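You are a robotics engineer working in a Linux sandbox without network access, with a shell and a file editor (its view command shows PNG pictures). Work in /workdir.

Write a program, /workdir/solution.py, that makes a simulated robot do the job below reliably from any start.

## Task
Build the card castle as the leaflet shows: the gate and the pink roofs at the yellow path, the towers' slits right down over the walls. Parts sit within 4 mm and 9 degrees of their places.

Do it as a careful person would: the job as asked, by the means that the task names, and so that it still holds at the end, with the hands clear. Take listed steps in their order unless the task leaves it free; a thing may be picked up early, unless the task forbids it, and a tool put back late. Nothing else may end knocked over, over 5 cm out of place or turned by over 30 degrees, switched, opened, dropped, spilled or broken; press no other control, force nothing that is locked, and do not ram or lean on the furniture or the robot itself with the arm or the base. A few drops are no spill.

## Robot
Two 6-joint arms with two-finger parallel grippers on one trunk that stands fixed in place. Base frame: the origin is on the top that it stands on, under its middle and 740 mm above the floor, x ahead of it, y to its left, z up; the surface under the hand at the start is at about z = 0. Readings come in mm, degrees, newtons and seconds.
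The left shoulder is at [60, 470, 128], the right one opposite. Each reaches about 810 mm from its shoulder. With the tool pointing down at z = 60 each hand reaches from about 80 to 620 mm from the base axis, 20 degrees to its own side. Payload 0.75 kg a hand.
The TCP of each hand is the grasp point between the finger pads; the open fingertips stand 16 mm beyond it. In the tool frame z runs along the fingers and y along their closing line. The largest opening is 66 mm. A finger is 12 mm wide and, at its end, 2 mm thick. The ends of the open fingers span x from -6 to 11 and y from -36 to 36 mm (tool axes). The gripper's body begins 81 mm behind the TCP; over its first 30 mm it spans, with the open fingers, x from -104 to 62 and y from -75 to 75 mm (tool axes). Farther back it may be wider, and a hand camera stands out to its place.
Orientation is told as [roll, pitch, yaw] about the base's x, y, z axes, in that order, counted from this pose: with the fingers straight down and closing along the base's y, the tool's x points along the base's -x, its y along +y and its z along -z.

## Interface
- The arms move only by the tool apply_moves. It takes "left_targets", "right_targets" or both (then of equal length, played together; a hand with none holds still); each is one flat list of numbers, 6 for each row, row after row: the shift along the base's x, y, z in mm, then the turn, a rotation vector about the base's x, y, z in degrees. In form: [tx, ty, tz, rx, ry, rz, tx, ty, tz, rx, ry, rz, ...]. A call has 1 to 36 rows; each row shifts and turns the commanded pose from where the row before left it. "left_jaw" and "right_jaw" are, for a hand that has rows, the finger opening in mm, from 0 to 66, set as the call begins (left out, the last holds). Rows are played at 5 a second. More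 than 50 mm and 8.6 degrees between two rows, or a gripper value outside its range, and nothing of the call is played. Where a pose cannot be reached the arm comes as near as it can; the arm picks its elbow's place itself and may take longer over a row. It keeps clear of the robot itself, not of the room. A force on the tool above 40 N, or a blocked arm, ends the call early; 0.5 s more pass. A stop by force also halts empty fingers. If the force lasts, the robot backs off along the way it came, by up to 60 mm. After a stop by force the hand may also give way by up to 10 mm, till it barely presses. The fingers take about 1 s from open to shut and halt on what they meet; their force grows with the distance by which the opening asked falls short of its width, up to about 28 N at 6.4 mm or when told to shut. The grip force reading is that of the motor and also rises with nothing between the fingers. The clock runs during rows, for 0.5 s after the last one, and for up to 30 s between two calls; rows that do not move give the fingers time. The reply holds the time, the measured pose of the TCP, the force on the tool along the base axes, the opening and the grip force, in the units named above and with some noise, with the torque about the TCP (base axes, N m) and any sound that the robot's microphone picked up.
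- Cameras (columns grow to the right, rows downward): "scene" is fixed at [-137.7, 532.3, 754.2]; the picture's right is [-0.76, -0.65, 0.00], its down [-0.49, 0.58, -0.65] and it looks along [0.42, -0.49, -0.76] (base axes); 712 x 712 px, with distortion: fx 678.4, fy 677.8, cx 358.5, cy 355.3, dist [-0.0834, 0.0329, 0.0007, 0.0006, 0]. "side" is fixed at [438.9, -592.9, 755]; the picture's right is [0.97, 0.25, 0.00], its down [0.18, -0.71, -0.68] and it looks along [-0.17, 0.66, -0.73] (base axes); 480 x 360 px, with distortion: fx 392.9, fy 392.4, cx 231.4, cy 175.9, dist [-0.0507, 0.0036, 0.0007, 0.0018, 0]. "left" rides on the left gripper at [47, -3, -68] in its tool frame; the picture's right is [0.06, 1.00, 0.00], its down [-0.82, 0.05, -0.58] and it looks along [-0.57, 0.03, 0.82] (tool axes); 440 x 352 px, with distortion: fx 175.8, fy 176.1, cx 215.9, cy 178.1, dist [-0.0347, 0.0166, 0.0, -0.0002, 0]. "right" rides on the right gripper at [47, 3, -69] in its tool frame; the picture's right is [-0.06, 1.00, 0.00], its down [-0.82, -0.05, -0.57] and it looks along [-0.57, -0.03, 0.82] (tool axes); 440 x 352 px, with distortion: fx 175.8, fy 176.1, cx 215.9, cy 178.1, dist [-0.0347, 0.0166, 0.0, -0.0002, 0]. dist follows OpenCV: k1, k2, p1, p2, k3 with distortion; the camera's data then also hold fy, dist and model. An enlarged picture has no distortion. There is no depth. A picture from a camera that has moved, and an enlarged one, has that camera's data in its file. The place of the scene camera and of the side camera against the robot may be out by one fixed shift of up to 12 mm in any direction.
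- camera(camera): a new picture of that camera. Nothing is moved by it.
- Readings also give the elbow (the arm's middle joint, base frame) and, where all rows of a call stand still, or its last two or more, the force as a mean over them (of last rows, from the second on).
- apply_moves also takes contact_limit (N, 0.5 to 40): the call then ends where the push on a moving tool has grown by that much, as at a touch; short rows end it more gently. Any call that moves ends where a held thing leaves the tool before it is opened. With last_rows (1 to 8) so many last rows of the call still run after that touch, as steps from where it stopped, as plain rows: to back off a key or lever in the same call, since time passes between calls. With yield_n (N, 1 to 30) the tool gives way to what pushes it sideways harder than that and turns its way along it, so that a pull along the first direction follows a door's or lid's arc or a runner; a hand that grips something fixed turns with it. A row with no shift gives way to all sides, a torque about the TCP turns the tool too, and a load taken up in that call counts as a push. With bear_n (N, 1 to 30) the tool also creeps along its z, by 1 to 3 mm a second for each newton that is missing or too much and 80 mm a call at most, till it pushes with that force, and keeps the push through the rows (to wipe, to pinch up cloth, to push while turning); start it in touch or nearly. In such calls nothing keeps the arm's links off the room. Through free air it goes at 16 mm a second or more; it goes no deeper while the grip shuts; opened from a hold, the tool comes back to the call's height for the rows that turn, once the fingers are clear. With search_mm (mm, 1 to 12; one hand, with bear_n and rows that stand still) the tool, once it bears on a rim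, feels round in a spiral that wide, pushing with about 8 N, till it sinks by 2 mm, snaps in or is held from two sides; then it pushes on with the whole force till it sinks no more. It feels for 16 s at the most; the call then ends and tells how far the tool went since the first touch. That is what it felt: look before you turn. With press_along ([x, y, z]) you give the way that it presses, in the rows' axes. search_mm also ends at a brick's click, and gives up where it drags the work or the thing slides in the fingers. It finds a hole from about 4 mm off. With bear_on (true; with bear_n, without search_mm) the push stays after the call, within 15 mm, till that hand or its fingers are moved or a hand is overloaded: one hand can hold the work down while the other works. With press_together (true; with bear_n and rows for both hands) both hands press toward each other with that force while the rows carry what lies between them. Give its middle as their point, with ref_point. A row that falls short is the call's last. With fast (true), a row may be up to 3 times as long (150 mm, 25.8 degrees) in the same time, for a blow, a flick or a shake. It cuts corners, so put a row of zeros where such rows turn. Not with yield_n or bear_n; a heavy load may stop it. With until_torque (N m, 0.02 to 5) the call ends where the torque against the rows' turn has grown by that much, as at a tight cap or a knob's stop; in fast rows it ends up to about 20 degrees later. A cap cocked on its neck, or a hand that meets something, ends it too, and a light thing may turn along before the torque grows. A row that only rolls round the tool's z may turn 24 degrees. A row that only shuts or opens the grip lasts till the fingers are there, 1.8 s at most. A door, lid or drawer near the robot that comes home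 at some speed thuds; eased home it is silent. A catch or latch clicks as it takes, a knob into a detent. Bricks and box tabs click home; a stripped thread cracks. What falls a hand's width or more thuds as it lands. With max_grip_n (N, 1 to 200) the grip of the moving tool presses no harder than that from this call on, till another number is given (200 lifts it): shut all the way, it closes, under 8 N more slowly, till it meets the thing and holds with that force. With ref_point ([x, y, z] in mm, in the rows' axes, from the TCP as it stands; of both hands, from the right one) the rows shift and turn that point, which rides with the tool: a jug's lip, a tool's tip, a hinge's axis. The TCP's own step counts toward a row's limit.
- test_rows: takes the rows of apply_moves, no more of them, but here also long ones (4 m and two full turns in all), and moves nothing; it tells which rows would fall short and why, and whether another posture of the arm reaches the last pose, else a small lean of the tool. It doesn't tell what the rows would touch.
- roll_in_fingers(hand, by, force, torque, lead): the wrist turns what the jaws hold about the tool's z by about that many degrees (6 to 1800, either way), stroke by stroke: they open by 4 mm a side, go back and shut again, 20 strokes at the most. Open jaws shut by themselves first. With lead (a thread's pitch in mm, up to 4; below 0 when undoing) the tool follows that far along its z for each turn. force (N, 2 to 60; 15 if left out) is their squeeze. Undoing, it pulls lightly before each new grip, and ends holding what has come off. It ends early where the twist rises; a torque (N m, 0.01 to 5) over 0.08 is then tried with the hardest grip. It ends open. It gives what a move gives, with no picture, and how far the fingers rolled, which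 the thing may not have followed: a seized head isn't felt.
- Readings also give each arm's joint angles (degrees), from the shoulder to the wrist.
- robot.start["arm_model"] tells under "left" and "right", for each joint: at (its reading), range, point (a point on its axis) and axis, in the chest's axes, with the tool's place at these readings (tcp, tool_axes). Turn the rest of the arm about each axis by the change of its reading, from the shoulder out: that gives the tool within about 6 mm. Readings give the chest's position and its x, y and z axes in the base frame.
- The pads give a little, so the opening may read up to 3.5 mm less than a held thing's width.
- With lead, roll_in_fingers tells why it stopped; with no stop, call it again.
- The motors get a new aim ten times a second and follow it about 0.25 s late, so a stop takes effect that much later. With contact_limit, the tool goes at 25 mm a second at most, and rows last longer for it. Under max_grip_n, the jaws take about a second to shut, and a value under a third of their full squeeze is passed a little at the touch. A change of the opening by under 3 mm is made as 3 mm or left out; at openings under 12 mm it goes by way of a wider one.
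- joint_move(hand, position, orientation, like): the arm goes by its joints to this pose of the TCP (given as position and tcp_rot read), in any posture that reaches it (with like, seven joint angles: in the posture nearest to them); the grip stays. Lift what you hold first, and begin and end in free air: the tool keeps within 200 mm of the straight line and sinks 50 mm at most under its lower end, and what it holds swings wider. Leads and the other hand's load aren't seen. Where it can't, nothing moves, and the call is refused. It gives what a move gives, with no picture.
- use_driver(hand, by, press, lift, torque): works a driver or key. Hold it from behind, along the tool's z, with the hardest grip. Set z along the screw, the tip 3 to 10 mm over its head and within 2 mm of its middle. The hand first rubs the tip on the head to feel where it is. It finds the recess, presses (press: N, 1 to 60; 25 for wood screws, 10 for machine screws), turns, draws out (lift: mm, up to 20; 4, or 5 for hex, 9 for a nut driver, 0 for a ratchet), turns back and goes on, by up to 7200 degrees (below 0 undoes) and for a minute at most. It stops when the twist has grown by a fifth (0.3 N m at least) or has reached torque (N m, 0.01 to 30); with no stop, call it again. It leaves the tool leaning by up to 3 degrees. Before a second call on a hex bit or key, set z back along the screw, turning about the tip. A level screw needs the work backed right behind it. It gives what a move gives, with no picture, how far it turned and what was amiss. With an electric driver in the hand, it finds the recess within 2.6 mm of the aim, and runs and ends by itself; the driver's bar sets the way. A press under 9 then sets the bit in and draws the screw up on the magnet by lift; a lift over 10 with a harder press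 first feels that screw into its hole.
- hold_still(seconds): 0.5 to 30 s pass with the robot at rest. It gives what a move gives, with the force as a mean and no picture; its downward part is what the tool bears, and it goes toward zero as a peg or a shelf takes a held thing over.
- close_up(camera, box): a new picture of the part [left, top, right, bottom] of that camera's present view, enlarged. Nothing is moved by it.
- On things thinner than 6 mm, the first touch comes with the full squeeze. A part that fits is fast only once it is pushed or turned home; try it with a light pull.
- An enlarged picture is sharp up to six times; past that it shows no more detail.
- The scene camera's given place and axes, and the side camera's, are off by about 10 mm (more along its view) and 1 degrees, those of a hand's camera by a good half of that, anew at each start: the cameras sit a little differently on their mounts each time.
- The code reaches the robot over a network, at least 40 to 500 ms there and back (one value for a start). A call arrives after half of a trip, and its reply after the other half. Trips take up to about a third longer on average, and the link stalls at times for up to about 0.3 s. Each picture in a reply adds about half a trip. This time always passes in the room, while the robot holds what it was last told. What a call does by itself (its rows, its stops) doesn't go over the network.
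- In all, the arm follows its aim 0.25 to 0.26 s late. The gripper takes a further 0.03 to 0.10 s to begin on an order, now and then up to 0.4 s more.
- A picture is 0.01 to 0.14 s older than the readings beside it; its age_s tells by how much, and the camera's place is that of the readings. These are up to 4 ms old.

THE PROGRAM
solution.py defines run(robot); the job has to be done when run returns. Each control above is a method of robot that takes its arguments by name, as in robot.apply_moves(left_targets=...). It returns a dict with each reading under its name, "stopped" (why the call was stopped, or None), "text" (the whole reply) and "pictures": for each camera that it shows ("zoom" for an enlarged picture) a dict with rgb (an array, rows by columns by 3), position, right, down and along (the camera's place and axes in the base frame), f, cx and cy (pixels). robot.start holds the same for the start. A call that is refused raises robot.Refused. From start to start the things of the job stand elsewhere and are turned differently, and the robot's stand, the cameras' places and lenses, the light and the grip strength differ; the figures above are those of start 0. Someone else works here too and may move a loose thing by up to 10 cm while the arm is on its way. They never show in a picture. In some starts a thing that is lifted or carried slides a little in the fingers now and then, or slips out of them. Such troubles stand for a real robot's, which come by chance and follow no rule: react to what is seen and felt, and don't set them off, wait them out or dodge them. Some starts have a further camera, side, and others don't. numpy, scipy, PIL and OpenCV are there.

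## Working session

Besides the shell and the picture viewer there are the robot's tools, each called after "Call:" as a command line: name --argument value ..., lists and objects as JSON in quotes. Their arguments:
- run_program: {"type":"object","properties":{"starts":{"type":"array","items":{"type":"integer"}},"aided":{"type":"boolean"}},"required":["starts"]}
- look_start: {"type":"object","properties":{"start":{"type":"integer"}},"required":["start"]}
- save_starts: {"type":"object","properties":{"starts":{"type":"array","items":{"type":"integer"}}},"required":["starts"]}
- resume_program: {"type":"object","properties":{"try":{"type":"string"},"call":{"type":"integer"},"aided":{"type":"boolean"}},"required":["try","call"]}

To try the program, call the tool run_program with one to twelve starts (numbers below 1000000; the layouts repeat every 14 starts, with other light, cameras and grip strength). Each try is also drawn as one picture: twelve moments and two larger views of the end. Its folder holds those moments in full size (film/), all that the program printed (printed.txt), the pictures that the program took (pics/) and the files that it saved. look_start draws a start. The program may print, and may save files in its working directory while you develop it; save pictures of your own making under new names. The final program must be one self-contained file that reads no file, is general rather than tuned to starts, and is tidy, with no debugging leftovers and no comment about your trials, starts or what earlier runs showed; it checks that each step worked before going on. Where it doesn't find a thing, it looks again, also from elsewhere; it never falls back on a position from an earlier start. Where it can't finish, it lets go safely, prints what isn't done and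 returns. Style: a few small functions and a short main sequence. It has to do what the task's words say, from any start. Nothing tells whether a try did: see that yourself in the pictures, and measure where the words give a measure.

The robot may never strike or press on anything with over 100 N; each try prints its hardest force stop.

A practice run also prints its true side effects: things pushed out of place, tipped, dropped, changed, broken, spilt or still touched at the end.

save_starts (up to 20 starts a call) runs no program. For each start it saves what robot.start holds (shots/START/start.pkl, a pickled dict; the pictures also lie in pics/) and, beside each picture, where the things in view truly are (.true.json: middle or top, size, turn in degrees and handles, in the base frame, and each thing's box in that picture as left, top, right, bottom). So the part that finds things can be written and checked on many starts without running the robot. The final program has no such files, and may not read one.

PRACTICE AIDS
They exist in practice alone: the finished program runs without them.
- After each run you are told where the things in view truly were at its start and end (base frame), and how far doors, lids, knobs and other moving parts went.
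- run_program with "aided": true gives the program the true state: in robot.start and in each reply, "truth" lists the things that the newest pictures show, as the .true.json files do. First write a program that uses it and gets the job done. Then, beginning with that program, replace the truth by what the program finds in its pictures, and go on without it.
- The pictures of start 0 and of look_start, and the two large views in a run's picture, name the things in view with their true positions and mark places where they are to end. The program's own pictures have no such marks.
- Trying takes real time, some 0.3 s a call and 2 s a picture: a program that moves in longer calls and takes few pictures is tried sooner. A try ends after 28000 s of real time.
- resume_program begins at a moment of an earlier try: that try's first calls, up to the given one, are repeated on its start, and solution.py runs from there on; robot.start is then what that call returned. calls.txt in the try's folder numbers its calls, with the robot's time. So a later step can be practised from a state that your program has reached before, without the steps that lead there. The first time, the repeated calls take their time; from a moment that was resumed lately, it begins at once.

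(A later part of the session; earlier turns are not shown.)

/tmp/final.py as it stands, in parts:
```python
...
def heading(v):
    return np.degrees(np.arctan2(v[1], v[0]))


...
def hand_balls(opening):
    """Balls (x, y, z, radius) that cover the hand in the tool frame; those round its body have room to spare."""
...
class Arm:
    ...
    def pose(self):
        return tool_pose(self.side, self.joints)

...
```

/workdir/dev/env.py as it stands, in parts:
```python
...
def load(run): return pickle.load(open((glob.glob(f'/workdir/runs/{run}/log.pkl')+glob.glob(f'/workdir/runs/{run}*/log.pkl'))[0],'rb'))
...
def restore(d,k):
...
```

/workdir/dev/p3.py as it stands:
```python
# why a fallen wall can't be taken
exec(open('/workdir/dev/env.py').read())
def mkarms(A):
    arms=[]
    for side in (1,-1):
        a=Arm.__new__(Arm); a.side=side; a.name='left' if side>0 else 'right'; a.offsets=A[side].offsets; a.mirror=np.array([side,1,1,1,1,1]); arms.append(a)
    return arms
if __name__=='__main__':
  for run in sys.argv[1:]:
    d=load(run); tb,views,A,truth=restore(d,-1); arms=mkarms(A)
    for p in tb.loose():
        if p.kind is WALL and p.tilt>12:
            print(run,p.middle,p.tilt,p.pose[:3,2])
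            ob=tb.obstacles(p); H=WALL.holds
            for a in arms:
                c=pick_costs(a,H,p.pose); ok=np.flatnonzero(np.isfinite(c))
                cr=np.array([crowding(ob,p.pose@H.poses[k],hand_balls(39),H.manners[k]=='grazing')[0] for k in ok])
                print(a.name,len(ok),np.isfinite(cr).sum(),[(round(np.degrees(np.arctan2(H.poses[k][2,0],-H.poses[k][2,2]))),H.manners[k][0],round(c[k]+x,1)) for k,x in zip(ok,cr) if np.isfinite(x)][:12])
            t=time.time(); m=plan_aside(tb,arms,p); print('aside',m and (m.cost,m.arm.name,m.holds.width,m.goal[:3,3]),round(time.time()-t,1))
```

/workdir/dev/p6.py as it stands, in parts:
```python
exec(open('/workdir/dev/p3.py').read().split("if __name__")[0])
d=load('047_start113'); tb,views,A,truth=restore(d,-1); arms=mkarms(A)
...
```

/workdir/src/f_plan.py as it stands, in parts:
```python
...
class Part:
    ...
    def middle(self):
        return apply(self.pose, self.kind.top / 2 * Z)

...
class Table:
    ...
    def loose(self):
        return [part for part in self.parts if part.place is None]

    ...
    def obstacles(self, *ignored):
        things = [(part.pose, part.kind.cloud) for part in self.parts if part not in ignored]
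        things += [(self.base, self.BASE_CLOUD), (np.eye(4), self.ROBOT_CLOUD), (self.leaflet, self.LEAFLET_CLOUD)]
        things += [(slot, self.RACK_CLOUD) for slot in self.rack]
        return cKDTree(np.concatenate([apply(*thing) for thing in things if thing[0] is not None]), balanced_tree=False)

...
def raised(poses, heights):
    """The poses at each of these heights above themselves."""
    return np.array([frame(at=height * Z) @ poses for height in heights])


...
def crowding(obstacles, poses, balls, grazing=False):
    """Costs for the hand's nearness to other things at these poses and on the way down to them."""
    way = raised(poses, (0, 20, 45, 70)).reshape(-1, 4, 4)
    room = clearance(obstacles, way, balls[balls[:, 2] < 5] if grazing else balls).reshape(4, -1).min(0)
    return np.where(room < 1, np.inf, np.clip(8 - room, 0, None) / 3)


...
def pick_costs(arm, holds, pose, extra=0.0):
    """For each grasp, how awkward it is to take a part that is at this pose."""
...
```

```bash
cd /workdir; cat > dev/p7.py <<'E'
exec(open('/workdir/dev/p3.py').read().split("if __name__")[0])
d=load(sys.argv[1]); tb,views,A,truth=restore(d,int(sys.argv[2])); arms=mkarms(A)
print([a.offsets for a in arms])
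for p in tb.loose():
    print(p.name,p.middle.round(),round(p.tilt))
    ob=tb.obstacles(p); H=p.kind.holds
    for a in arms:
        c=pick_costs(a,H,p.pose); ok=np.flatnonzero(np.isfinite(c))
        cr=np.array([crowding(ob,p.pose@H.poses[k],hand_balls(H.opening))[0] for k in ok])
        desc=lambda k:(round(np.degrees(np.arctan2(H.poses[k][2,0],-H.poses[k][2,2]))),round(heading((p.pose@H.poses[k])[:3,1])))
        print(' ',a.name,len(ok),np.isfinite(cr).sum(),[(*desc(k),round(float(c[k]+x),1)) for k,x in zip(ok,cr) if np.isfinite(x)][:14])
        if len(ok) and not np.isfinite(cr).any():
            for k in ok[np.argsort(c[ok])][:14]:
                balls=hand_balls(H.opening); P=raised(p.pose@H.poses[k],(0,20,45,70))
                cc=balls[:, :3] @ np.swapaxes(P[:, :3, :3], 1, 2) + P[:, None, :3, 3]
                dd,ii=ob.query(cc); r=np.minimum(dd,cc[...,2]-2)-balls[:,3]; j=np.unravel_index(r.argmin(),r.shape)
                print('     ',desc(k),round(c[k],1),round(r.min(),1),j[0],balls[j[1]],ob.data[ii[j]].round())
E
OMP_NUM_THREADS=1 python3 dev/p7.py 050_start137 -1
```

```text
[array([-1.44, -0.05,  0.04,  2.64, -1.16,  4.22]), array([-0.9 , -0.44, -0.18,  1.12,  2.06,  0.62])]
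blue roof [  40. -302.   40.] 1
  left 0 0 []
  right 137 0 []
      (-30, -84) 0.6 -1.7 0 [-13.98  47.   -52.    12.  ] [  60. -357.   83.]
      (-35, -74) 0.7 -0.0 0 [ -1.6  -35.15  11.     1.7 ] [  25. -270.   25.]
      (-35, -84) 0.7 -1.8 0 [ 14.  60. -94.  23.] [ 103. -366.   88.]
      (-40, -74) 0.7 0.2 0 [ -0.92 -34.03  15.     0.94] [  25. -270.   21.]
      (-30, -74) 0.8 -0.3 0 [ -1.6  -35.15  11.     1.7 ] [  25. -270.   25.]
      (-40, -84) 0.9 -2.2 0 [ 14.  60. -94.  23.] [ 115. -372.   88.]
      (-25, -84) 1.0 -1.9 0 [-13.98  47.   -52.    12.  ] [  60. -357.   88.]
      (-25, -94) 1.1 -4.1 1 [ 20.98  47.   -52.    12.  ] [  82. -359.   88.]
      (-30, -94) 1.1 -4.8 0 [ 14.  60. -94.  23.] [  99. -364.   88.]
      (-45, -74) 1.1 0.4 0 [ -1.6  -35.15  11.     1.7 ] [  27. -267.   25.]
      (-40, -64) 1.1 -1.7 0 [  3.5  -36.55   6.     2.65] [  27. -267.   25.]
      (-35, -94) 1.2 -10.4 0 [ 14.  60. -94.  23.] [ 103. -366.   88.]
      (-35, -64) 1.2 -1.5 0 [  3.5  -36.55   6.     2.65] [  27. -267.   27.]
      (-45, -84) 1.2 -2.1 0 [ -6.  60. -94.  23.] [ 103. -366.   88.]
pink roof [   5. -254.   39.] 0
  left 0 0 []
  right 82 1 [(35, 56, 16.5)]
pink roof [ 204. -270.   42.] 1
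  left 10 0 []
      (-60, -4) 6.3 -35.9 0 [   0.    0. -160.   38.] [ 214. -124.  108.]
      (-55, -4) 6.4 -23.7 0 [   0.    0. -160.   38.] [ 214. -130.  108.]
      (-65, -4) 6.6 -30.0 0 [   0.    0. -160.   38.] [ 208. -117.   98.]
      (-65, -14) 8.5 -30.2 0 [   0.    0. -160.   38.] [ 249. -122.   96.]
      (-60, -14) 9.4 -35.9 0 [   0.    0. -160.   38.] [ 239. -126.  108.]
      (65, 176) 12.9 -36.5 0 [ -85.    8. -114.   28.] [ 210. -120.    1.]
      (60, 176) 13.3 -33.3 0 [   0.    0. -160.   38.] [ 217. -120.  108.]
      (55, 176) 14.0 -29.4 0 [   0.    0. -160.   38.] [ 213. -128.  108.]
      (65, 166) 14.7 -36.2 0 [ -85.    8. -114.   28.] [ 234. -122.    1.]
      (60, 166) 15.8 -33.4 0 [   0.    0. -160.   38.] [ 240. -125.  108.]
  right 667 505 [(-50, -84, 2.6), (-45, -84, 1.1), (-40, -84, 0.7), (-35, -84, 0.4), (-30, -84, 0.1), (-25, -84, 0.0), (-20, -84, 0.0), (-15, -84, 0.1), (-10, -84, 0.3), (-5, -84, 0.6), (0, -84, 1.0), (5, -84, 1.5), (10, -84, 6.3), (15, -84, 7.4)]
```

```bash
cd /workdir; cat dev/p2.py; for r in runs/04[6-9]_* runs/050_*; do s=${r##*start}; if [ $((s%14)) = 11 -o $((s%14)) = 2 ]; then echo "## $r"; grep -E "== move (blue|pink)|!! T" $r/log.txt | awk '/blue/{p=1} p' | cut -c7-100 | head -9; fi; done 2>/dev/null | head -70
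```

```text
exec(open('/workdir/dev/p1.py').read().split("def one(s)")[0].replace("exec(open('/workdir/dev/d2.py').read().split(\"def one\")[0])","exec(open('/workdir/dev/d2.py').read().split('def '+'one')[0])"))
def setup(s):
    tb=Table(); arms=[Arm(R(0),n) for n in('left','right')]
    f=f'/tmp/setup_{s}.pkl'
    if not os.path.exists(f):
        _,V,tb.base,T=survey(f'017_start{s}'); clear(_,V)
        vo=getvotes(s,V); tb.leaflet=find_leaflet(V,vo,tb.rng)
        tb.parts=[Part({k.name:k for k in KINDS}[n],p) for n,p in pickle.load(open(f'/tmp/tb_{s}.pkl','rb'))]
        W=tb.of_kind(WALL); max(W,key=lambda w:door_darkness(tb,V,w)).gate=True
        vo=Votes(V,tb.parts)
        pickle.dump((tb.base,tb.leaflet,[(p.kind.name,p.pose,p.gate) for p in tb.parts],vo.flat_spots()),open(f,'wb'))
    tb.base,tb.leaflet,P,flat=pickle.load(open(f,'rb')); tb.parts=[]
    for n,p,g in P:
        q=Part({k.name:k for k in KINDS}[n],p); q.gate=g; tb.parts.append(q)
    class V: 
        def flat_spots(s): return flat
    tb.spots=resting_spots(tb,arms,flat); tb.flat=flat; tb.rack=tb.slots()
    return tb,arms
def picture(tb,name='/tmp/a.png',extra=()):
    im=np.full((800,1100,3),255,np.uint8)
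    def px(P): return np.c_[550-P[:,1],620-P[:,0]].round().astype(int)
    def dots(P,c,r=1):
        for u in px(np.asarray(P)): cv2.circle(im,tuple(map(int,u)),r,c,-1)
    dots(tb.flat,(200,200,200)); dots(tb.spots,(0,180,0)); dots(tb.obstacles().data[::3],(0,0,0),0)
    for P,c in extra: dots(P,c,3)
    cv2.imwrite(name,im)
def plan(s):
    tb,arms=setup(s); out=[]; t0=time.time()
    while tb.work_left() and len(out)<22:
        m=next(filter(None,possible_moves(tb,arms,*tb.work_left()[0])),None)
        if m is None: out.append('NONE'); break
        lean=np.degrees(np.arctan2(m.grasp[2,0],-m.grasp[2,2]))
        out.append(f"{m.part.name[0]}{m.place if m.place is not None else '[t%.0f>%.0f,%.0f,t%.0f,h%.0f]'%(m.part.tilt,*m.goal[:2,3],angle(m.goal[:3,2],Z),heading(m.goal[:3,2]))}{m.arm.name[0]}{m.cost:.0f}/{lean:.0f}"+(m.manner[0].upper() if m.manner!='plain' else '')+'L'*int(m.part.tilt>30))
        m.part.pose,m.part.place=m.goal,m.place; m.part.moves+=m.place is None
    return f"{s} {len(tb.spots)} "+' '.join(out)+f" {time.time()-t0:.0f}s"
if __name__=='__main__':
    with Pool(2) as P: print(*P.map(plan,eval(sys.argv[1]),1),sep='\n')
## runs/046_start100
## runs/046_start109
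== move blue roof [ 102. -211.   40.] 11 [  99. -103.   99.] right 0.78 -35.0 590
== move blue roof [  -2. -327.   39.] None [  36. -317.    8.] right 10.53 -45.0 628
== move pink roof [ 100. -297.   40.] None [ 174. -270.    6.] right 0.03 -20.0 650
== move blue roof [  35. -317.   40.] 10 [111.  26.  97.] right 4.07 -45.0 682
== move pink roof [ 175. -270.   41.] 8 [ 229. -115.   99.] right 0.01 -20.0 722
== move pink roof [   4. -253.   40.] 9 [241.  16.  98.] right 1.52 -45.0 761
## runs/047_start114
== move blue roof [ 133. -184.   41.] 10 [232. -91. 102.] right 0.04 -25.0 571
== move blue roof [  30. -321.   39.] 11 [231.  39. 100.] right 8.65 -55.0 613
!! TROUBLE out of reach 617
== move blue roof [  30. -322.   40.] None [  69. -283.    9.] right 5.09 -55.0 678
== move blue roof [  70. -282.   41.] 11 [229.  39.  98.] right 0.38 -25.0 699
== move pink roof [ 140. -322.   41.] 9 [102. -92. 102.] right 0.75 -35.0 737
!! TROUBLE the fingers met something 745
== move pink roof [ 140. -322.   42.] 9 [ 99. -92. 100.] right 1.24 -30.0 806
== move pink roof [  11. -212.   38.] 8 [101.  37. 100.] right 2.49 -45.0 846
## runs/048_start128
== move blue roof [ 133. -185.   40.] 10 [231. -92. 105.] right 0.08 -25.0 668
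== move blue roof [  30. -321.   39.] 11 [230.  38. 103.] right 8.66 -55.0 711
!! TROUBLE out of reach 724 
== move blue roof [ 312. -335.   38.] 11 [228.  39.  97.] right 0.14 -30.0 797
== move pink roof [ 140. -322.   41.] 9 [101. -93. 106.] right 0.74 -35.0 836
== move pink roof [  11. -213.   39.] 8 [101.  37. 104.] right 2.44 -45.0 876
## runs/049_start11
== move blue roof [ 102. -211.   40.] 11 [ 101. -101.  100.] right 0.75 -35.0 517
!! TROUBLE a blue roof isn't where it was 519 
== move blue roof [ 167. -275.   42.] 11 [102. -99. 100.] right 0.73 -35.0 574
!! TROUBLE dropped 589 
== move blue roof [  -1. -327.   40.] None [  37. -317.    9.] right 10.43 -40.0 652
== move blue roof [  40. -317.   40.] 10 [113.  29.  98.] right 4.01 -45.0 673
== move pink roof [ 100. -296.   40.] 8 [ 231. -112.  101.] right 0.08 -20.0 711
== move pink roof [   4. -253.   39.] 9 [243.  17. 100.] right 1.53 -45.0 751
## runs/050_start137
== move blue roof [ 102. -211.   40.] 11 [ 101. -101.  101.] right 0.74 -35.0 518
== move blue roof [  -2. -328.   39.] None [  22. -322.    8.] right 10.71 -50.0 556
== move blue roof [  21. -322.   40.] None [  46. -322.    9.] right 8.22 -45.0 579
== move blue roof [  34. -325.   40.] None [  40. -301.    9.] right 10.45 -40.0 601
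== move pink roof [ 100. -298.   40.] None [ 204. -270.    6.] right 0.06 -20.0 623
!! TROUBLE no blue roof can be taken 655 
!! TROUBLE no blue roof can be taken 706 
!! TROUBLE no blue roof can be taken 758 
!! TROUBLE no blue roof can be taken 810 
## runs/050_start142
== move blue roof [ 134. -185.   41.] 10 [232. -91. 102.] right 0.07 -25.0 668
== move blue roof [  30. -321.   39.] 11 [231.  39. 100.] right 11.47 -55.0 710
!! TROUBLE out of reach 714 
== move blue roof [  30. -322.   40.] None [  69. -283.    9.] right 7.83 -55.0 778
!! TROUBLE stopped in row 24 (right hand): the held thing left the tool; the commanded pose is
== move blue roof [  31. -314.   40.] None [  70. -276.    9.] right 8.6 -25.0 853
!! TROUBLE stopped in row 4 (right hand): the held thing left the tool; the commanded pose is 
== move blue roof [  31. -307.   40.] 11 [229.  39.  98.] right 11.38 35.0 926
== move pink roof [ 140. -322.   41.] 9 [102. -92. 102.] right 0.81 -35.0 970
```

```bash
cd /workdir; python3 - <<'E'
import json,glob
for s in range(14):
    T={}
    for f in glob.glob(f'shots/{s}/pics/*.true.json'):
        j=json.load(open(f)); j=j if isinstance(j,list) else j['things']
        for t in j:
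            if not any(w in t['name'] for w in('castle','tower','wall')): T[t['name']]=(t['centre'],t['size'],t['yaw'])
    print(s,T)
E
```

```text
0 {}
1 {'coin chute': ([330.0, -695.0, 46.0], [284.0, 48.0, 92.0], 180.0)}
2 {'coin chute': ([330.0, -695.0, 46.0], [284.0, 48.0, 92.0], 180.0)}
3 {'coin chute': ([330.0, -695.0, 46.0], [284.0, 48.0, 92.0], -180.0)}
4 {'coin chute': ([330.0, -645.0, 46.0], [284.0, 48.0, 92.0], 180.0)}
5 {'coin chute': ([330.0, -645.0, 46.0], [284.0, 48.0, 92.0], -180.0)}
6 {'coin chute': ([330.0, -645.0, 46.0], [284.0, 48.0, 92.0], 180.0)}
7 {}
8 {'coin chute': ([330.0, -695.0, 46.0], [284.0, 48.0, 92.0], -180.0)}
9 {'coin chute': ([330.0, -645.0, 46.0], [284.0, 48.0, 92.0], -180.0)}
10 {}
11 {'coin chute': ([330.0, -695.0, 46.0], [284.0, 48.0, 92.0], -180.0)}
12 {'coin chute': ([330.0, -645.0, 46.0], [284.0, 48.0, 92.0], 180.0)}
13 {'coin chute': ([330.0, -695.0, 46.0], [284.0, 48.0, 92.0], 180.0)}
```

```bash
cd /workdir; wc -l src/*.py; cat src/f_plan.py
```

```text
    63 src/a_geom.py
   245 src/b_vision.py
   112 src/c_models.py
   204 src/d_arm.py
    97 src/e_calib.py
   431 src/f_plan.py
   281 src/f_see.py
   405 src/g_act.py
   127 src/h_main.py
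  1965 total


# ---------------------------------------------------------------- parts, grasps and free ways

class Pinches:
    """Ways to hold a part across one width: the tool's poses on it, their costs and their manners."""

    def __init__(self, width, opening, rows):
        self.width, self.opening = width, opening
        self.poses, self.costs, self.manners = (np.array(column) for column in zip(*rows))


class Kind:
    """A kind of part: its shape, how it is held and put in, and the tilts at which it is let go and comes to rest."""

    def __init__(self, name, number, solids, paints, top, turns, rests, holds, lookalikes):
        self.name, self.number, self.solids, self.paints, self.top = name, number, solids, paints, top
        self.cloud, self.coarse = skin(solids), skin(solids, 12)
        self.hull = np.unique(ConvexHull(np.concatenate([s.corners for s in solids])).equations.round(4), axis=0)
        self.rests, self.holds, self.lookalikes = rests, holds, np.array(lookalikes)
        self.way_in, self.entry = (LONG_WAY, WALL_TOP) if name == "tower" else (SHORT_WAY, 8.2)
        self.alike = np.array([frame(turn * Z) for turn in turns])
        leans = (0, 4.4, -4.4, 8.8, -8.8) if name == "wall" else (0,)  # a slot leaves a wall that much play
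        self.leans = np.array([frame(lean * X, 4.5 * Z) @ frame(at=-4.5 * Z) for lean in leans])


def pinches(point, depth, turns, leans, cost=0.0, manner="plain"):
    """Grasps at a point of a part, with their costs: best is a lean that shows the part to the hand camera."""
    return [(pointing(point, turn, lean) @ frame(at=[-3.5, 0, -depth]),
             cost + min(abs(lean + 22) / 22, 2.5) ** 2 + 4 * (lean > 5), manner) for turn in turns for lean in leans]


def merlon_pinches():
    """Grasps across two merlons. In the grazing ones, for a fallen wall, the fingertips end at its far face."""
    grasps = []
    for x, turn in itertools.product((0, -22, 22), (90, 270)):
        for lean in range(-45, 46, 5):
            point = x, 0, WALL_SHOULDER + 1.3 + 1.5 * abs(np.tan(np.radians(lean)))
            grasps += pinches(point, 16, [turn], [lean], 1.5 * (x != 0))
        for lean in [*range(-140, -30, 5), *range(35, 141, 5)]:
            cos, sin = np.cos(np.radians(lean)), abs(np.sin(np.radians(lean)))
            rise = sin * (3 / max(cos, 0.3) - 5) if cos > 0 else 5 * sin - 3 * cos / sin
            point = x, np.sign(lean * (turn - 180)) * (1.5 - 5 * abs(cos)), WALL_SHOULDER + 1.5 + rise
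            grasps += pinches(point, 16, [turn], [lean], 4 + 1.5 * (x != 0) - 8 * min(cos, 0), "grazing")
    return Pinches(33, 39, grasps)


def end_pinches():
    """Grazing grasps across the height of a fallen wall, at either end."""
    grasps = []
    for x, face, lean in itertools.product((-48.5, 48.5), (-90, 90), range(-40, 41, 10)):
        lying, rise = frame(face * X, [x, 0, 29.5]), 5 * abs(np.sin(np.radians(lean))) - 1.5
        grasps += [(lying @ pose, *rest) for pose, *rest in pinches(rise * Z, 16, (0, 180), [lean], 3, "grazing")]
    return Pinches(52, 66, grasps)


def tower_pinches():
    """Grasps near the top and, for a lying tower, from the side; none in which the camera looks down the tube."""
    sideways = [pinch for z in (65, 47, 30, 15) for pinch in pinches(z * Z, 12, ALL_ROUND, SIDEWAYS, (65 - z) / 8)]
    return Pinches(44, 62, pinches(80 * Z, 12, ALL_ROUND, [*range(-60, 6, 5), 55, 60]) + sideways)


# The way in: heights above the seat, each with the share of the supports' offset that the part follows there.
# So a tower takes the tops of leaning walls into its slits and then sets them upright.
SHORT_WAY = [(height, 1) for height in (20, 16, 12, 8, 5, 2, 0)]
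LONG_WAY = [*((height, 1) for height in (72, 67, 62, 58, 54, 51)), (48, 0.9), (44, 0.7), (40, 0.45), (35, 0.2),
            *((height, 0) for height in (27, 18, 10, 6, 3, 0))]
ALL_ROUND = range(0, 360, 10)
SIDEWAYS = [side * lean for side in (-1, 1) for lean in (75, 90, 105, 120, 135)]
WALL = Kind("wall", 4, wall_model(), ("lilac", "pale"), WALL_TOP, (0, 180),
            [(side * tilt, side * 90) for side in (-1, 1) for tilt in (90, 90, 90, 70, 110, 50, 130)], merlon_pinches(),
            [frame(at=by * X) @ flip for flip in (frame(180 * X, WALL_TOP * Z), np.eye(4))
             for by in (0, -11, 11, -22, 22)] + [frame(at=[along, 0, up]) for along in (0, -11, 11) for up in (-9, 9)])
TOWER = Kind("tower", 4, tower_model(), ("white", "hole", "purple"), TOWER_TOP, (0,), [(0, 0), (90, 90)],
             tower_pinches(), [frame(at=by * Z) for by in (-12, 12)])
BLUE, PINK = (Kind(paint + " roof", 2, roof_model(paint), (paint,), ROOF_TOP, ALL_ROUND,
                   [(0, 0), (0, 0), (12, 0), (24, 0), (120, 120)],
                   Pinches(52, 66, pinches(13 * Z, 12, ALL_ROUND, [*range(-70, 71, 5), *SIDEWAYS])),
                   [frame(spin(2, turn) @ spin(0, tilt), 26 * Z) @ frame(at=-26 * Z)
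                    for tilt in (120, 80, 40) for turn in range(0, 360, 60)])
              for paint in ("blue", "pink"))
KINDS = BLUE, PINK, WALL, TOWER
BY_THE_CONE = Pinches(29, 43, pinches(46 * Z, 12, ALL_ROUND, range(-65, 1, 5), manner="dragging"))  # no hold to lift by
BY_THE_END = end_pinches()
TUBE = TOWER.solids[:5]  # a tower without its slits and windows

# Where the parts belong on the base: four slots, four corners and the corners' tops, each from the path round.
PLACES = [frame(90 * k * Z) @ frame(at=at) for at in ([0, -PITCH, FLOOR], [-PITCH, -PITCH, FLOOR],
          [-PITCH, -PITCH, FLOOR + TOWER_TOP - ROOF_PLUG]) for k in range(4)]
STEPS = {"gate": [0], "wall": [1, 2, 3], "tower": [4, 5, 6, 7], "blue roof": [10, 11], "pink roof": [8, 9]}


class Part:
    """A piece of the kit, and the place in the castle that it has been built into, if any."""

    def __init__(self, kind, pose):
        self.kind, self.pose, self.gate, self.place = kind, pose, False, None
        self.suspect = False  # whether trouble may have moved it
        self.moves = 0  # how often it has been put aside
        self.darkness, self.sure = 0.0, True  # where a tower's side has looked dark; whether that settles its turn

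    @property
    def name(self):
        return "gate" if self.gate else self.kind.name

    @property
    def middle(self):
        return apply(self.pose, self.kind.top / 2 * Z)

    @property
    def tilt(self):
        return angle(self.pose[:3, 2], Z)

    @property
    def racked(self):
        return self.kind is WALL and self.place is None and self.tilt < 12 and self.pose[2, 3] < FLOOR


class Table:
    """All that is known to stand on the table."""

    BASE_CLOUD, LEAFLET_CLOUD, RACK_CLOUD = skin(BASE, 4), skin(LEAFLET, 8), skin(RACK, 4)
    ROBOT_CLOUD = skin([Solid("black", rings((56, 0), (56, 70)), traced=False),
                        Solid("black", np.r_[rings((42, 70)), rings((60, 450)) - 90 * X], traced=False)]
                       + [Solid("black", rings((r, 0), (r, z)) + shoulder(side) * [1, 1, 0], traced=False)
                          for side in (-1, 1) for r, z in ((113, 88), (65, 180))], 8)

    def __init__(self):
        self.base, self.leaflet, self.spots, self.parts, self.rack = None, None, None, [], []
        self.mishaps, self.refused = [], []  # poses of a hand at which something went wrong, or that it can't reach
        self.rng = np.random.default_rng(0)

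    def loose(self):
        return [part for part in self.parts if part.place is None]

    def built(self):
        return [part for part in self.parts if part.place is not None]

    def move_base(self, pose):
        for part in self.built():
            part.pose = pose @ inv(self.base) @ part.pose
        self.base = pose

    def work_left(self):
        """The leaflet's steps that aren't finished, each with its places that are still empty."""
        steps = [(name, [place for place in places if place not in [part.place for part in self.parts]])
                 for name, places in STEPS.items()]
        return [(name, places) for name, places in steps if places]

    def seats(self, kind, place):
        return self.base @ PLACES[place] @ kind.alike

    def is_seated(self, part, place):
        gaps = np.array([gap(seat, part.pose) for seat in self.seats(part.kind, place)])
        turn = np.linalg.norm(gaps[:, 3:], axis=1).min()
        return np.linalg.norm(gaps[0, :3]) < 3.3 and turn < (11 if part.kind is WALL else 7.5)

    def is_on_base(self, part):
        return np.abs(apply(inv(self.base) @ part.pose, part.kind.cloud)[:, :2]).max(1).min() < 95

    def of_kind(self, kind):
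        return [part for part in self.parts if part.kind is kind]

    def supports(self, place):
        """The built parts that the part for this place has to fit onto."""
        under = () if place < 4 else (place - 4, (place - 1) % 4) if place < 8 else (place - 4,)
        return [part for part in self.parts if part.place in under]

    def is_covered(self, part):
        return any(part in self.supports(other.place) for other in self.built())

    def slots(self):
        """The poses of the rack's slots, as remembered or else as the walls in them tell."""
        return self.rack or [frame(heading(part.pose[:, 0]) * Z, [*part.pose[:2, 3], BOARD])
                             for part in self.parts if part.racked and not self.is_on_base(part)]

    def obstacles(self, *ignored):
        things = [(part.pose, part.kind.cloud) for part in self.parts if part not in ignored]
        things += [(self.base, self.BASE_CLOUD), (np.eye(4), self.ROBOT_CLOUD), (self.leaflet, self.LEAFLET_CLOUD)]
        things += [(slot, self.RACK_CLOUD) for slot in self.rack]
        return cKDTree(np.concatenate([apply(*thing) for thing in things if thing[0] is not None]), balanced_tree=False)

    def scenery(self, but=None, base=True):
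        """What can hide a part or lie behind it in a picture."""
        parts = [(part.kind.solids, part.pose) for part in self.parts if part is not but]
        return parts + [(RACK, slot) for slot in self.slots()] + [(BASE, self.base)] * base


def clearance(obstacles, poses, balls):
    """For each pose, the least room between the balls and the obstacles or the table top."""
    centres = balls[:, :3] @ np.swapaxes(poses[:, :3, :3], 1, 2) + poses[:, None, :3, 3]
    near = obstacles.query(centres, eps=0.1, distance_upper_bound=70)[0]
    return (np.minimum(near, centres[..., 2] - 2) - balls[:, 3]).min(1)


def raised(poses, heights):
    """The poses at each of these heights above themselves."""
    return np.array([frame(at=height * Z) @ poses for height in heights])


def strain(arm, poses, rise):
    """A cost for working at these poses and up to rise mm above them; infinite where the arm can't."""
    leeway = arm.leeway(raised(poses, (0, rise))).min(0)
    stretch = np.clip(75 - joint_angles(arm.side, poses)[..., 2], 0, None)
    return np.where(leeway > 0.5, np.interp(leeway, [0, 4, 8, 14], [5, 1.6, 0.6, 0]) + (stretch / 30) ** 2, np.inf)


def misgiving(table, pose):
    """A cost for a hand's pose that is much like one at which something went wrong, or one that the arm refused."""
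    if any(np.linalg.norm(gap(pose, other)) < 8 for other in table.refused):
        return np.inf
    mishaps, refusals = (sum(np.exp(-np.square(gap(pose, other) / [40, 40, 120, 20, 20, 20]).sum()) for other in others)
                         for others in (table.mishaps, table.refused))
    return 2 * mishaps * (1 + mishaps) + 6 * refusals


def crowding(obstacles, poses, balls, grazing=False):
    """Costs for the hand's nearness to other things at these poses and on the way down to them."""
    way = raised(poses, (0, 20, 45, 70)).reshape(-1, 4, 4)
    room = clearance(obstacles, way, balls[balls[:, 2] < 5] if grazing else balls).reshape(4, -1).min(0)
    return np.where(room < 1, np.inf, np.clip(8 - room, 0, None) / 3)


def seating_costs(table, arm, part):
    """For each grasp, how awkward it is to put a part in at the easiest of the places that are left for it."""
    kind, obstacles = part.kind, table.obstacles(part)
    seats = np.concatenate([table.seats(kind, place)[:2] for place in dict(table.work_left())[part.name]])
    poses, balls = seats[:, None] @ kind.holds.poses, hand_balls(kind.holds.opening)
    costs = strain(arm, poses, kind.entry + 20)
    costs[np.isfinite(costs)] += crowding(obstacles, poses[np.isfinite(costs)], balls)
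    if len(kind.alike) > 2:  # it may go in turned any way
        leans = kind.holds.poses[:, 2, [0, 2]].round(3) @ [1, 1e3]
        return np.array([costs[:, leans == lean].min() for lean in leans])
    return costs.min(0)


def pick_costs(arm, holds, pose, extra=0.0):
    """For each grasp, how awkward it is to take a part that is at this pose."""
    picks = pose @ holds.poses
    askew = np.degrees(np.arcsin(np.clip(picks[:, 2, 1], -1, 1)))
    costs = np.where(picks[:, 2, 2] < -0.4, holds.costs + extra + (askew / 10) ** 2, np.inf)
    costs[np.isfinite(costs)] += strain(arm, picks[np.isfinite(costs)], 60)
    return costs


def move_costs(arm, part, holds, goals):
    """For each grasp and goal, how awkward it is to take the part there."""
    costs = np.full((len(holds.poses), len(goals)), np.inf)
    for number, cost in enumerate(pick_costs(arm, holds, part.pose)):
        if np.isfinite(cost):
            costs[number] = cost + strain(arm, goals @ holds.poses[number], part.kind.entry + 20)
    return costs


class Move:
    """A plan for one arm to take a part with a grasp to a goal, which may be a place in the castle."""

    def __init__(self, cost, arm, part, holds, number, goal):
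        self.cost, self.arm, self.part, self.goal, self.place = cost, arm, part, goal, None
        self.holds, self.grasp, self.manner = holds, holds.poses[number], holds.manners[number]


def plan_move(table, arms, part, goals, extra=0.0, holds=None):
    """The least awkward way to take the part to one of the goals without touching anything else, or None."""
    holds, obstacles, known = holds or part.kind.holds, table.obstacles(part), {}
    balls = hand_balls(holds.opening)

    def crowded(pose, number):
        tool, grazing = pose @ holds.poses[number], holds.manners[number] == "grazing"
        key = (tool.round(2) + 0.0).tobytes()
        if key not in known:
            known[key] = crowding(obstacles, tool, balls, grazing)[0] + misgiving(table, tool)
        return known[key]

    costs = np.concatenate([move_costs(arm, part, holds, goals) + extra for arm in arms])
    best = Move(np.inf, None, part, holds, 0, None)
    for row in np.argsort(costs.min(1)):
        if costs[row].min() >= best.cost - 0.3:
            break
        side, number = divmod(row, len(holds.poses))
        with_pick = costs[row] + crowded(part.pose, number)
        for column in np.argsort(with_pick)[:40]:
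            if with_pick[column] >= best.cost - 0.1:
                break
            cost = with_pick[column] + crowded(goals[column], number)
            if cost < best.cost:
                best = Move(cost, arms[side], part, holds, number, goals[column])
    return best if best.arm else None


def easiest_goal(table, arm, goals, extra):
    """The number of the goal to which the arm can best take the part as it sits in the fingers, or None."""
    kind, poses, obstacles = arm.part.kind, goals @ inv(arm.held), table.obstacles(arm.part)
    costs = (strain(arm, poses, kind.entry + 20)
             + crowding(obstacles, poses, hand_balls(arm.holds.opening - 4), kind is WALL)
             + [np.linalg.norm(gap(arm.pose, pose)[3:]) / 200 + misgiving(table, pose) for pose in poses] + extra)
    return costs.argmin() if np.isfinite(costs).any() else None


def easiest_seat(table, arm, planned):
    """A place for the held part, best the planned one, and its seat on the base; at need a wall goes in leaning."""
    kind = arm.part.kind
    choices = [(place, PLACES[place] @ turn @ lean, 6 * (place != planned) + angle(lean[:3, 2], Z))
               for place in dict(table.work_left())[arm.part.name] for turn in kind.alike for lean in kind.leans]
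    places, seats, extra = zip(*choices)
    best = easiest_goal(table, arm, table.base @ np.array(seats), np.array(extra))
    if best is None:
        raise Trouble(f"the {arm.part.name} sits badly in the fingers")
    return places[best], seats[best]


def stood_on(spots, kind, turned):
    """Poses in which a part, turned so, touches the ground with its middle over each of the spots."""
    return np.array([frame(R, spot - R[:, 2] * [1, 1, 0] * kind.top / 2 - (kind.coarse @ R[2]).min() * Z)
                     for R, spot in zip(turned, spots)])


def settled(kind, pose):
    """The pose to which a part tips over its lowest point when it is let go."""
    tilt, points = angle(pose[:3, 2], Z), apply(pose, kind.coarse)
    end = min(np.abs(kind.rests)[:, 1], key=lambda end: abs(end - tilt))
    pivot = frame(at=points[points[:, 2].argmin()])
    return pivot @ frame(unit(np.cross(Z, pose[:3, 2])) * (end - tilt)) @ inv(pivot) @ pose


def resting_poses(table, arms, part, count=480):
    """Poses in which a part can be let go out of the way, and how awkward it is to build it in from there."""
    kind, rng, obstacles = part.kind, table.rng, table.obstacles(part)
    room = obstacles.query(table.spots + [[20 * Z], [70 * Z]])[0].min(0)
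    chosen = rng.choice(np.flatnonzero(room >= min(70 if kind is WALL else 48, np.percentile(room, 80))), count)
    (tilts, ends), turns = rng.choice(kind.rests, count).T, spin(2, rng.uniform(0, 360, count))
    rolls = spin(2, rng.normal(90 - heading(part.pose[2]), 8, count) * (kind is not WALL))  # they keep the same side up
    as_it_is = np.arange(count) < count / 6
    turned = np.where(as_it_is[:, None, None], turns @ part.pose[:3, :3], turns @ spin(0, tilts) @ rolls)
    poses, at_rest = (stood_on(table.spots[chosen], kind, R) for R in (turned, turns @ spin(0, ends) @ rolls))
    upending = np.where((kind.holds.poses[:, 2, 2] < -0.55) & (kind is not WALL), 6, np.inf)  # standing it up first
    seating = {arm: np.minimum(seating_costs(table, arm, part), upending) for arm in arms}
    onward = [[pick_costs(arm, kind.holds, pose, seating[arm]).min() for pose in at_rest] for arm in arms]
    balls = np.insert(kind.coarse, 3, 0, axis=1)
    spare = np.min([clearance(obstacles, lifted, balls) for lifted in raised(poses, (20, 50, 80))], axis=0)
    costs = np.minimum(np.min(onward, axis=0), 20) + (np.abs(ends) - np.abs(ends).min() + np.abs(tilts - ends)) / 8
    costs = np.where(as_it_is, 36, costs) + np.clip(85 - room[chosen], 0, None) / 10
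    return poses, np.where(spare > 14, costs, np.inf)


def plan_aside(table, arms, part):
    """A plan to put a part where it is out of the way and easy to take, or None."""
    if part.moves > 4:
        return None
    goals, costs = resting_poses(table, arms, part)
    moves = [plan_move(table, arms, part, goals, costs, holds)
             for holds in [part.kind.holds] + [BY_THE_END] * (part.kind is WALL)]
    return min(filter(None, moves), key=lambda move: move.cost, default=None)


def plan_drag(table, arms, part):
    """A plan to draw a standing roof along by its cone to where its band is easier to take, or None."""
    if part.kind not in (BLUE, PINK) or part.tilt > 8 or part.moves > 2 or table.is_on_base(part):
        return None
    steps = np.array([spin(2, turn) @ X * far for turn in range(-90, 91, 15) for far in (25, 40, 55)])
    ways = apply(part.pose, 14 * Z) + np.multiply.outer([0.25, 0.5, 0.75, 1], steps)
    room = table.obstacles(part).query(ways)[0] - ROOF_RADIUS
    goals = np.array([shifted(part.pose, step + 1.5 * Z) for step in steps])
    onward = np.array([min(pick_costs(arm, part.kind.holds, goal).min() for arm in arms) for goal in goals])
    costs = np.where(room.min(0) > 4, onward + np.clip(30 - room[-1], 0, None) / 4, np.inf)
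    return plan_move(table, arms, part, goals, costs, BY_THE_CONE)


def plan_building(table, arms, parts, places):
    """The easiest move in the best pairing of parts and places, or None."""
    moves = {(part, place): plan_move(table, arms, part, table.seats(part.kind, place))
             for part in parts for place in places}
    costs = {pair: move.cost if move else 30 for pair, move in moves.items()}
    pairings = [list(zip(parts, order)) for order in itertools.permutations(places, len(parts))]
    pairing = min(pairings, key=lambda pairs: sum(costs[pair] for pair in pairs))
    part, place = min(pairing, key=costs.get)
    log("costs", [(part.middle.round()[:2], [round(costs[part, p], 1) for p in places]) for part in parts])
    if costs[part, place] < 30:
        moves[part, place].place = place
        return moves[part, place]


def possible_moves(table, arms, name, places):
    """Plans for a step's next move, from the most to the least wanted; None for each that can't be made."""
    parts = [part for part in table.loose() if part.name == name]
    ready = [part for part in parts if part.sure or part.moves > 1]
    for part in filter(table.is_on_base, table.loose()):
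        if part in ready:
            yield plan_building(table, arms, [part], places)
        yield plan_aside(table, arms, part)
    building = plan_building(table, arms, ready, places) if ready else None
    for part in [building.part] * int(building.cost > 12) if building else parts:
        yield plan_drag(table, arms, part)
    yield building
    asides = sorted(filter(None, (plan_aside(table, arms, part) for part in parts if not part.racked)),
                    key=lambda move: move.cost)
    yield from (move for move in asides if move.cost < 32)
    for part, other in sorted(itertools.product(parts, table.loose()),
                              key=lambda pair: np.linalg.norm(pair[0].middle - pair[1].middle)):
        near = 0 < np.linalg.norm(part.middle - other.middle) < 150
        if near and other.kind is not WALL and other.moves < 2:
            yield plan_aside(table, arms, other)
    yield from asides
    if name == "gate" and parts and table.work_left()[1][0] == "wall":  # a wall may be in its way
        yield from possible_moves(table, arms, *table.work_left()[1])


def plan_route(arm, goal, obstacles, balls):
    """Joint angles that lead up, across and down to the goal; the shortest such way with room to spare."""
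    hub = joint_angles(arm.side, arm.stance(270, 250, 290, -90, 0))
    heights = np.arange(0, 221, 20)
    legs = []
    for end in (arm.pose, goal):
        poses = raised(end, heights)
        room, leeway = clearance(obstacles, poses, balls), arm.leeway(poses)
        fine = (room > min(room[0], 4) - 2) & (leeway > min(leeway[0], 0) - 0.2)
        legs.append(joint_angles(arm.side, poses[:np.r_[fine, False].argmin()]))
    best = -np.inf, None
    for via in ([], [hub]):
        for up, down in sorted(itertools.product(*(range(0, len(leg), 2) for leg in legs)), key=sum):
            corners = [legs[0][up], *via, legs[1][down]]
            if via:
                corners[1] = np.r_[hub[:5], (corners[0][5] + corners[2][5]) / 2]
            across = np.concatenate([np.linspace(a, b, int(np.abs(a - b).max() / 3) + 2)
                                     for a, b in zip(corners, corners[1:])])
            room = clearance(obstacles, tool_pose(arm.side, across), balls).min()
            if room > best[0]:
                best = room, [*legs[0][1:up + 1], *corners, corners[-1], *legs[1][:down][::-1]]
            if room > 18:
                return best[1]
    return best[1] if best[0] > 3 else None
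```

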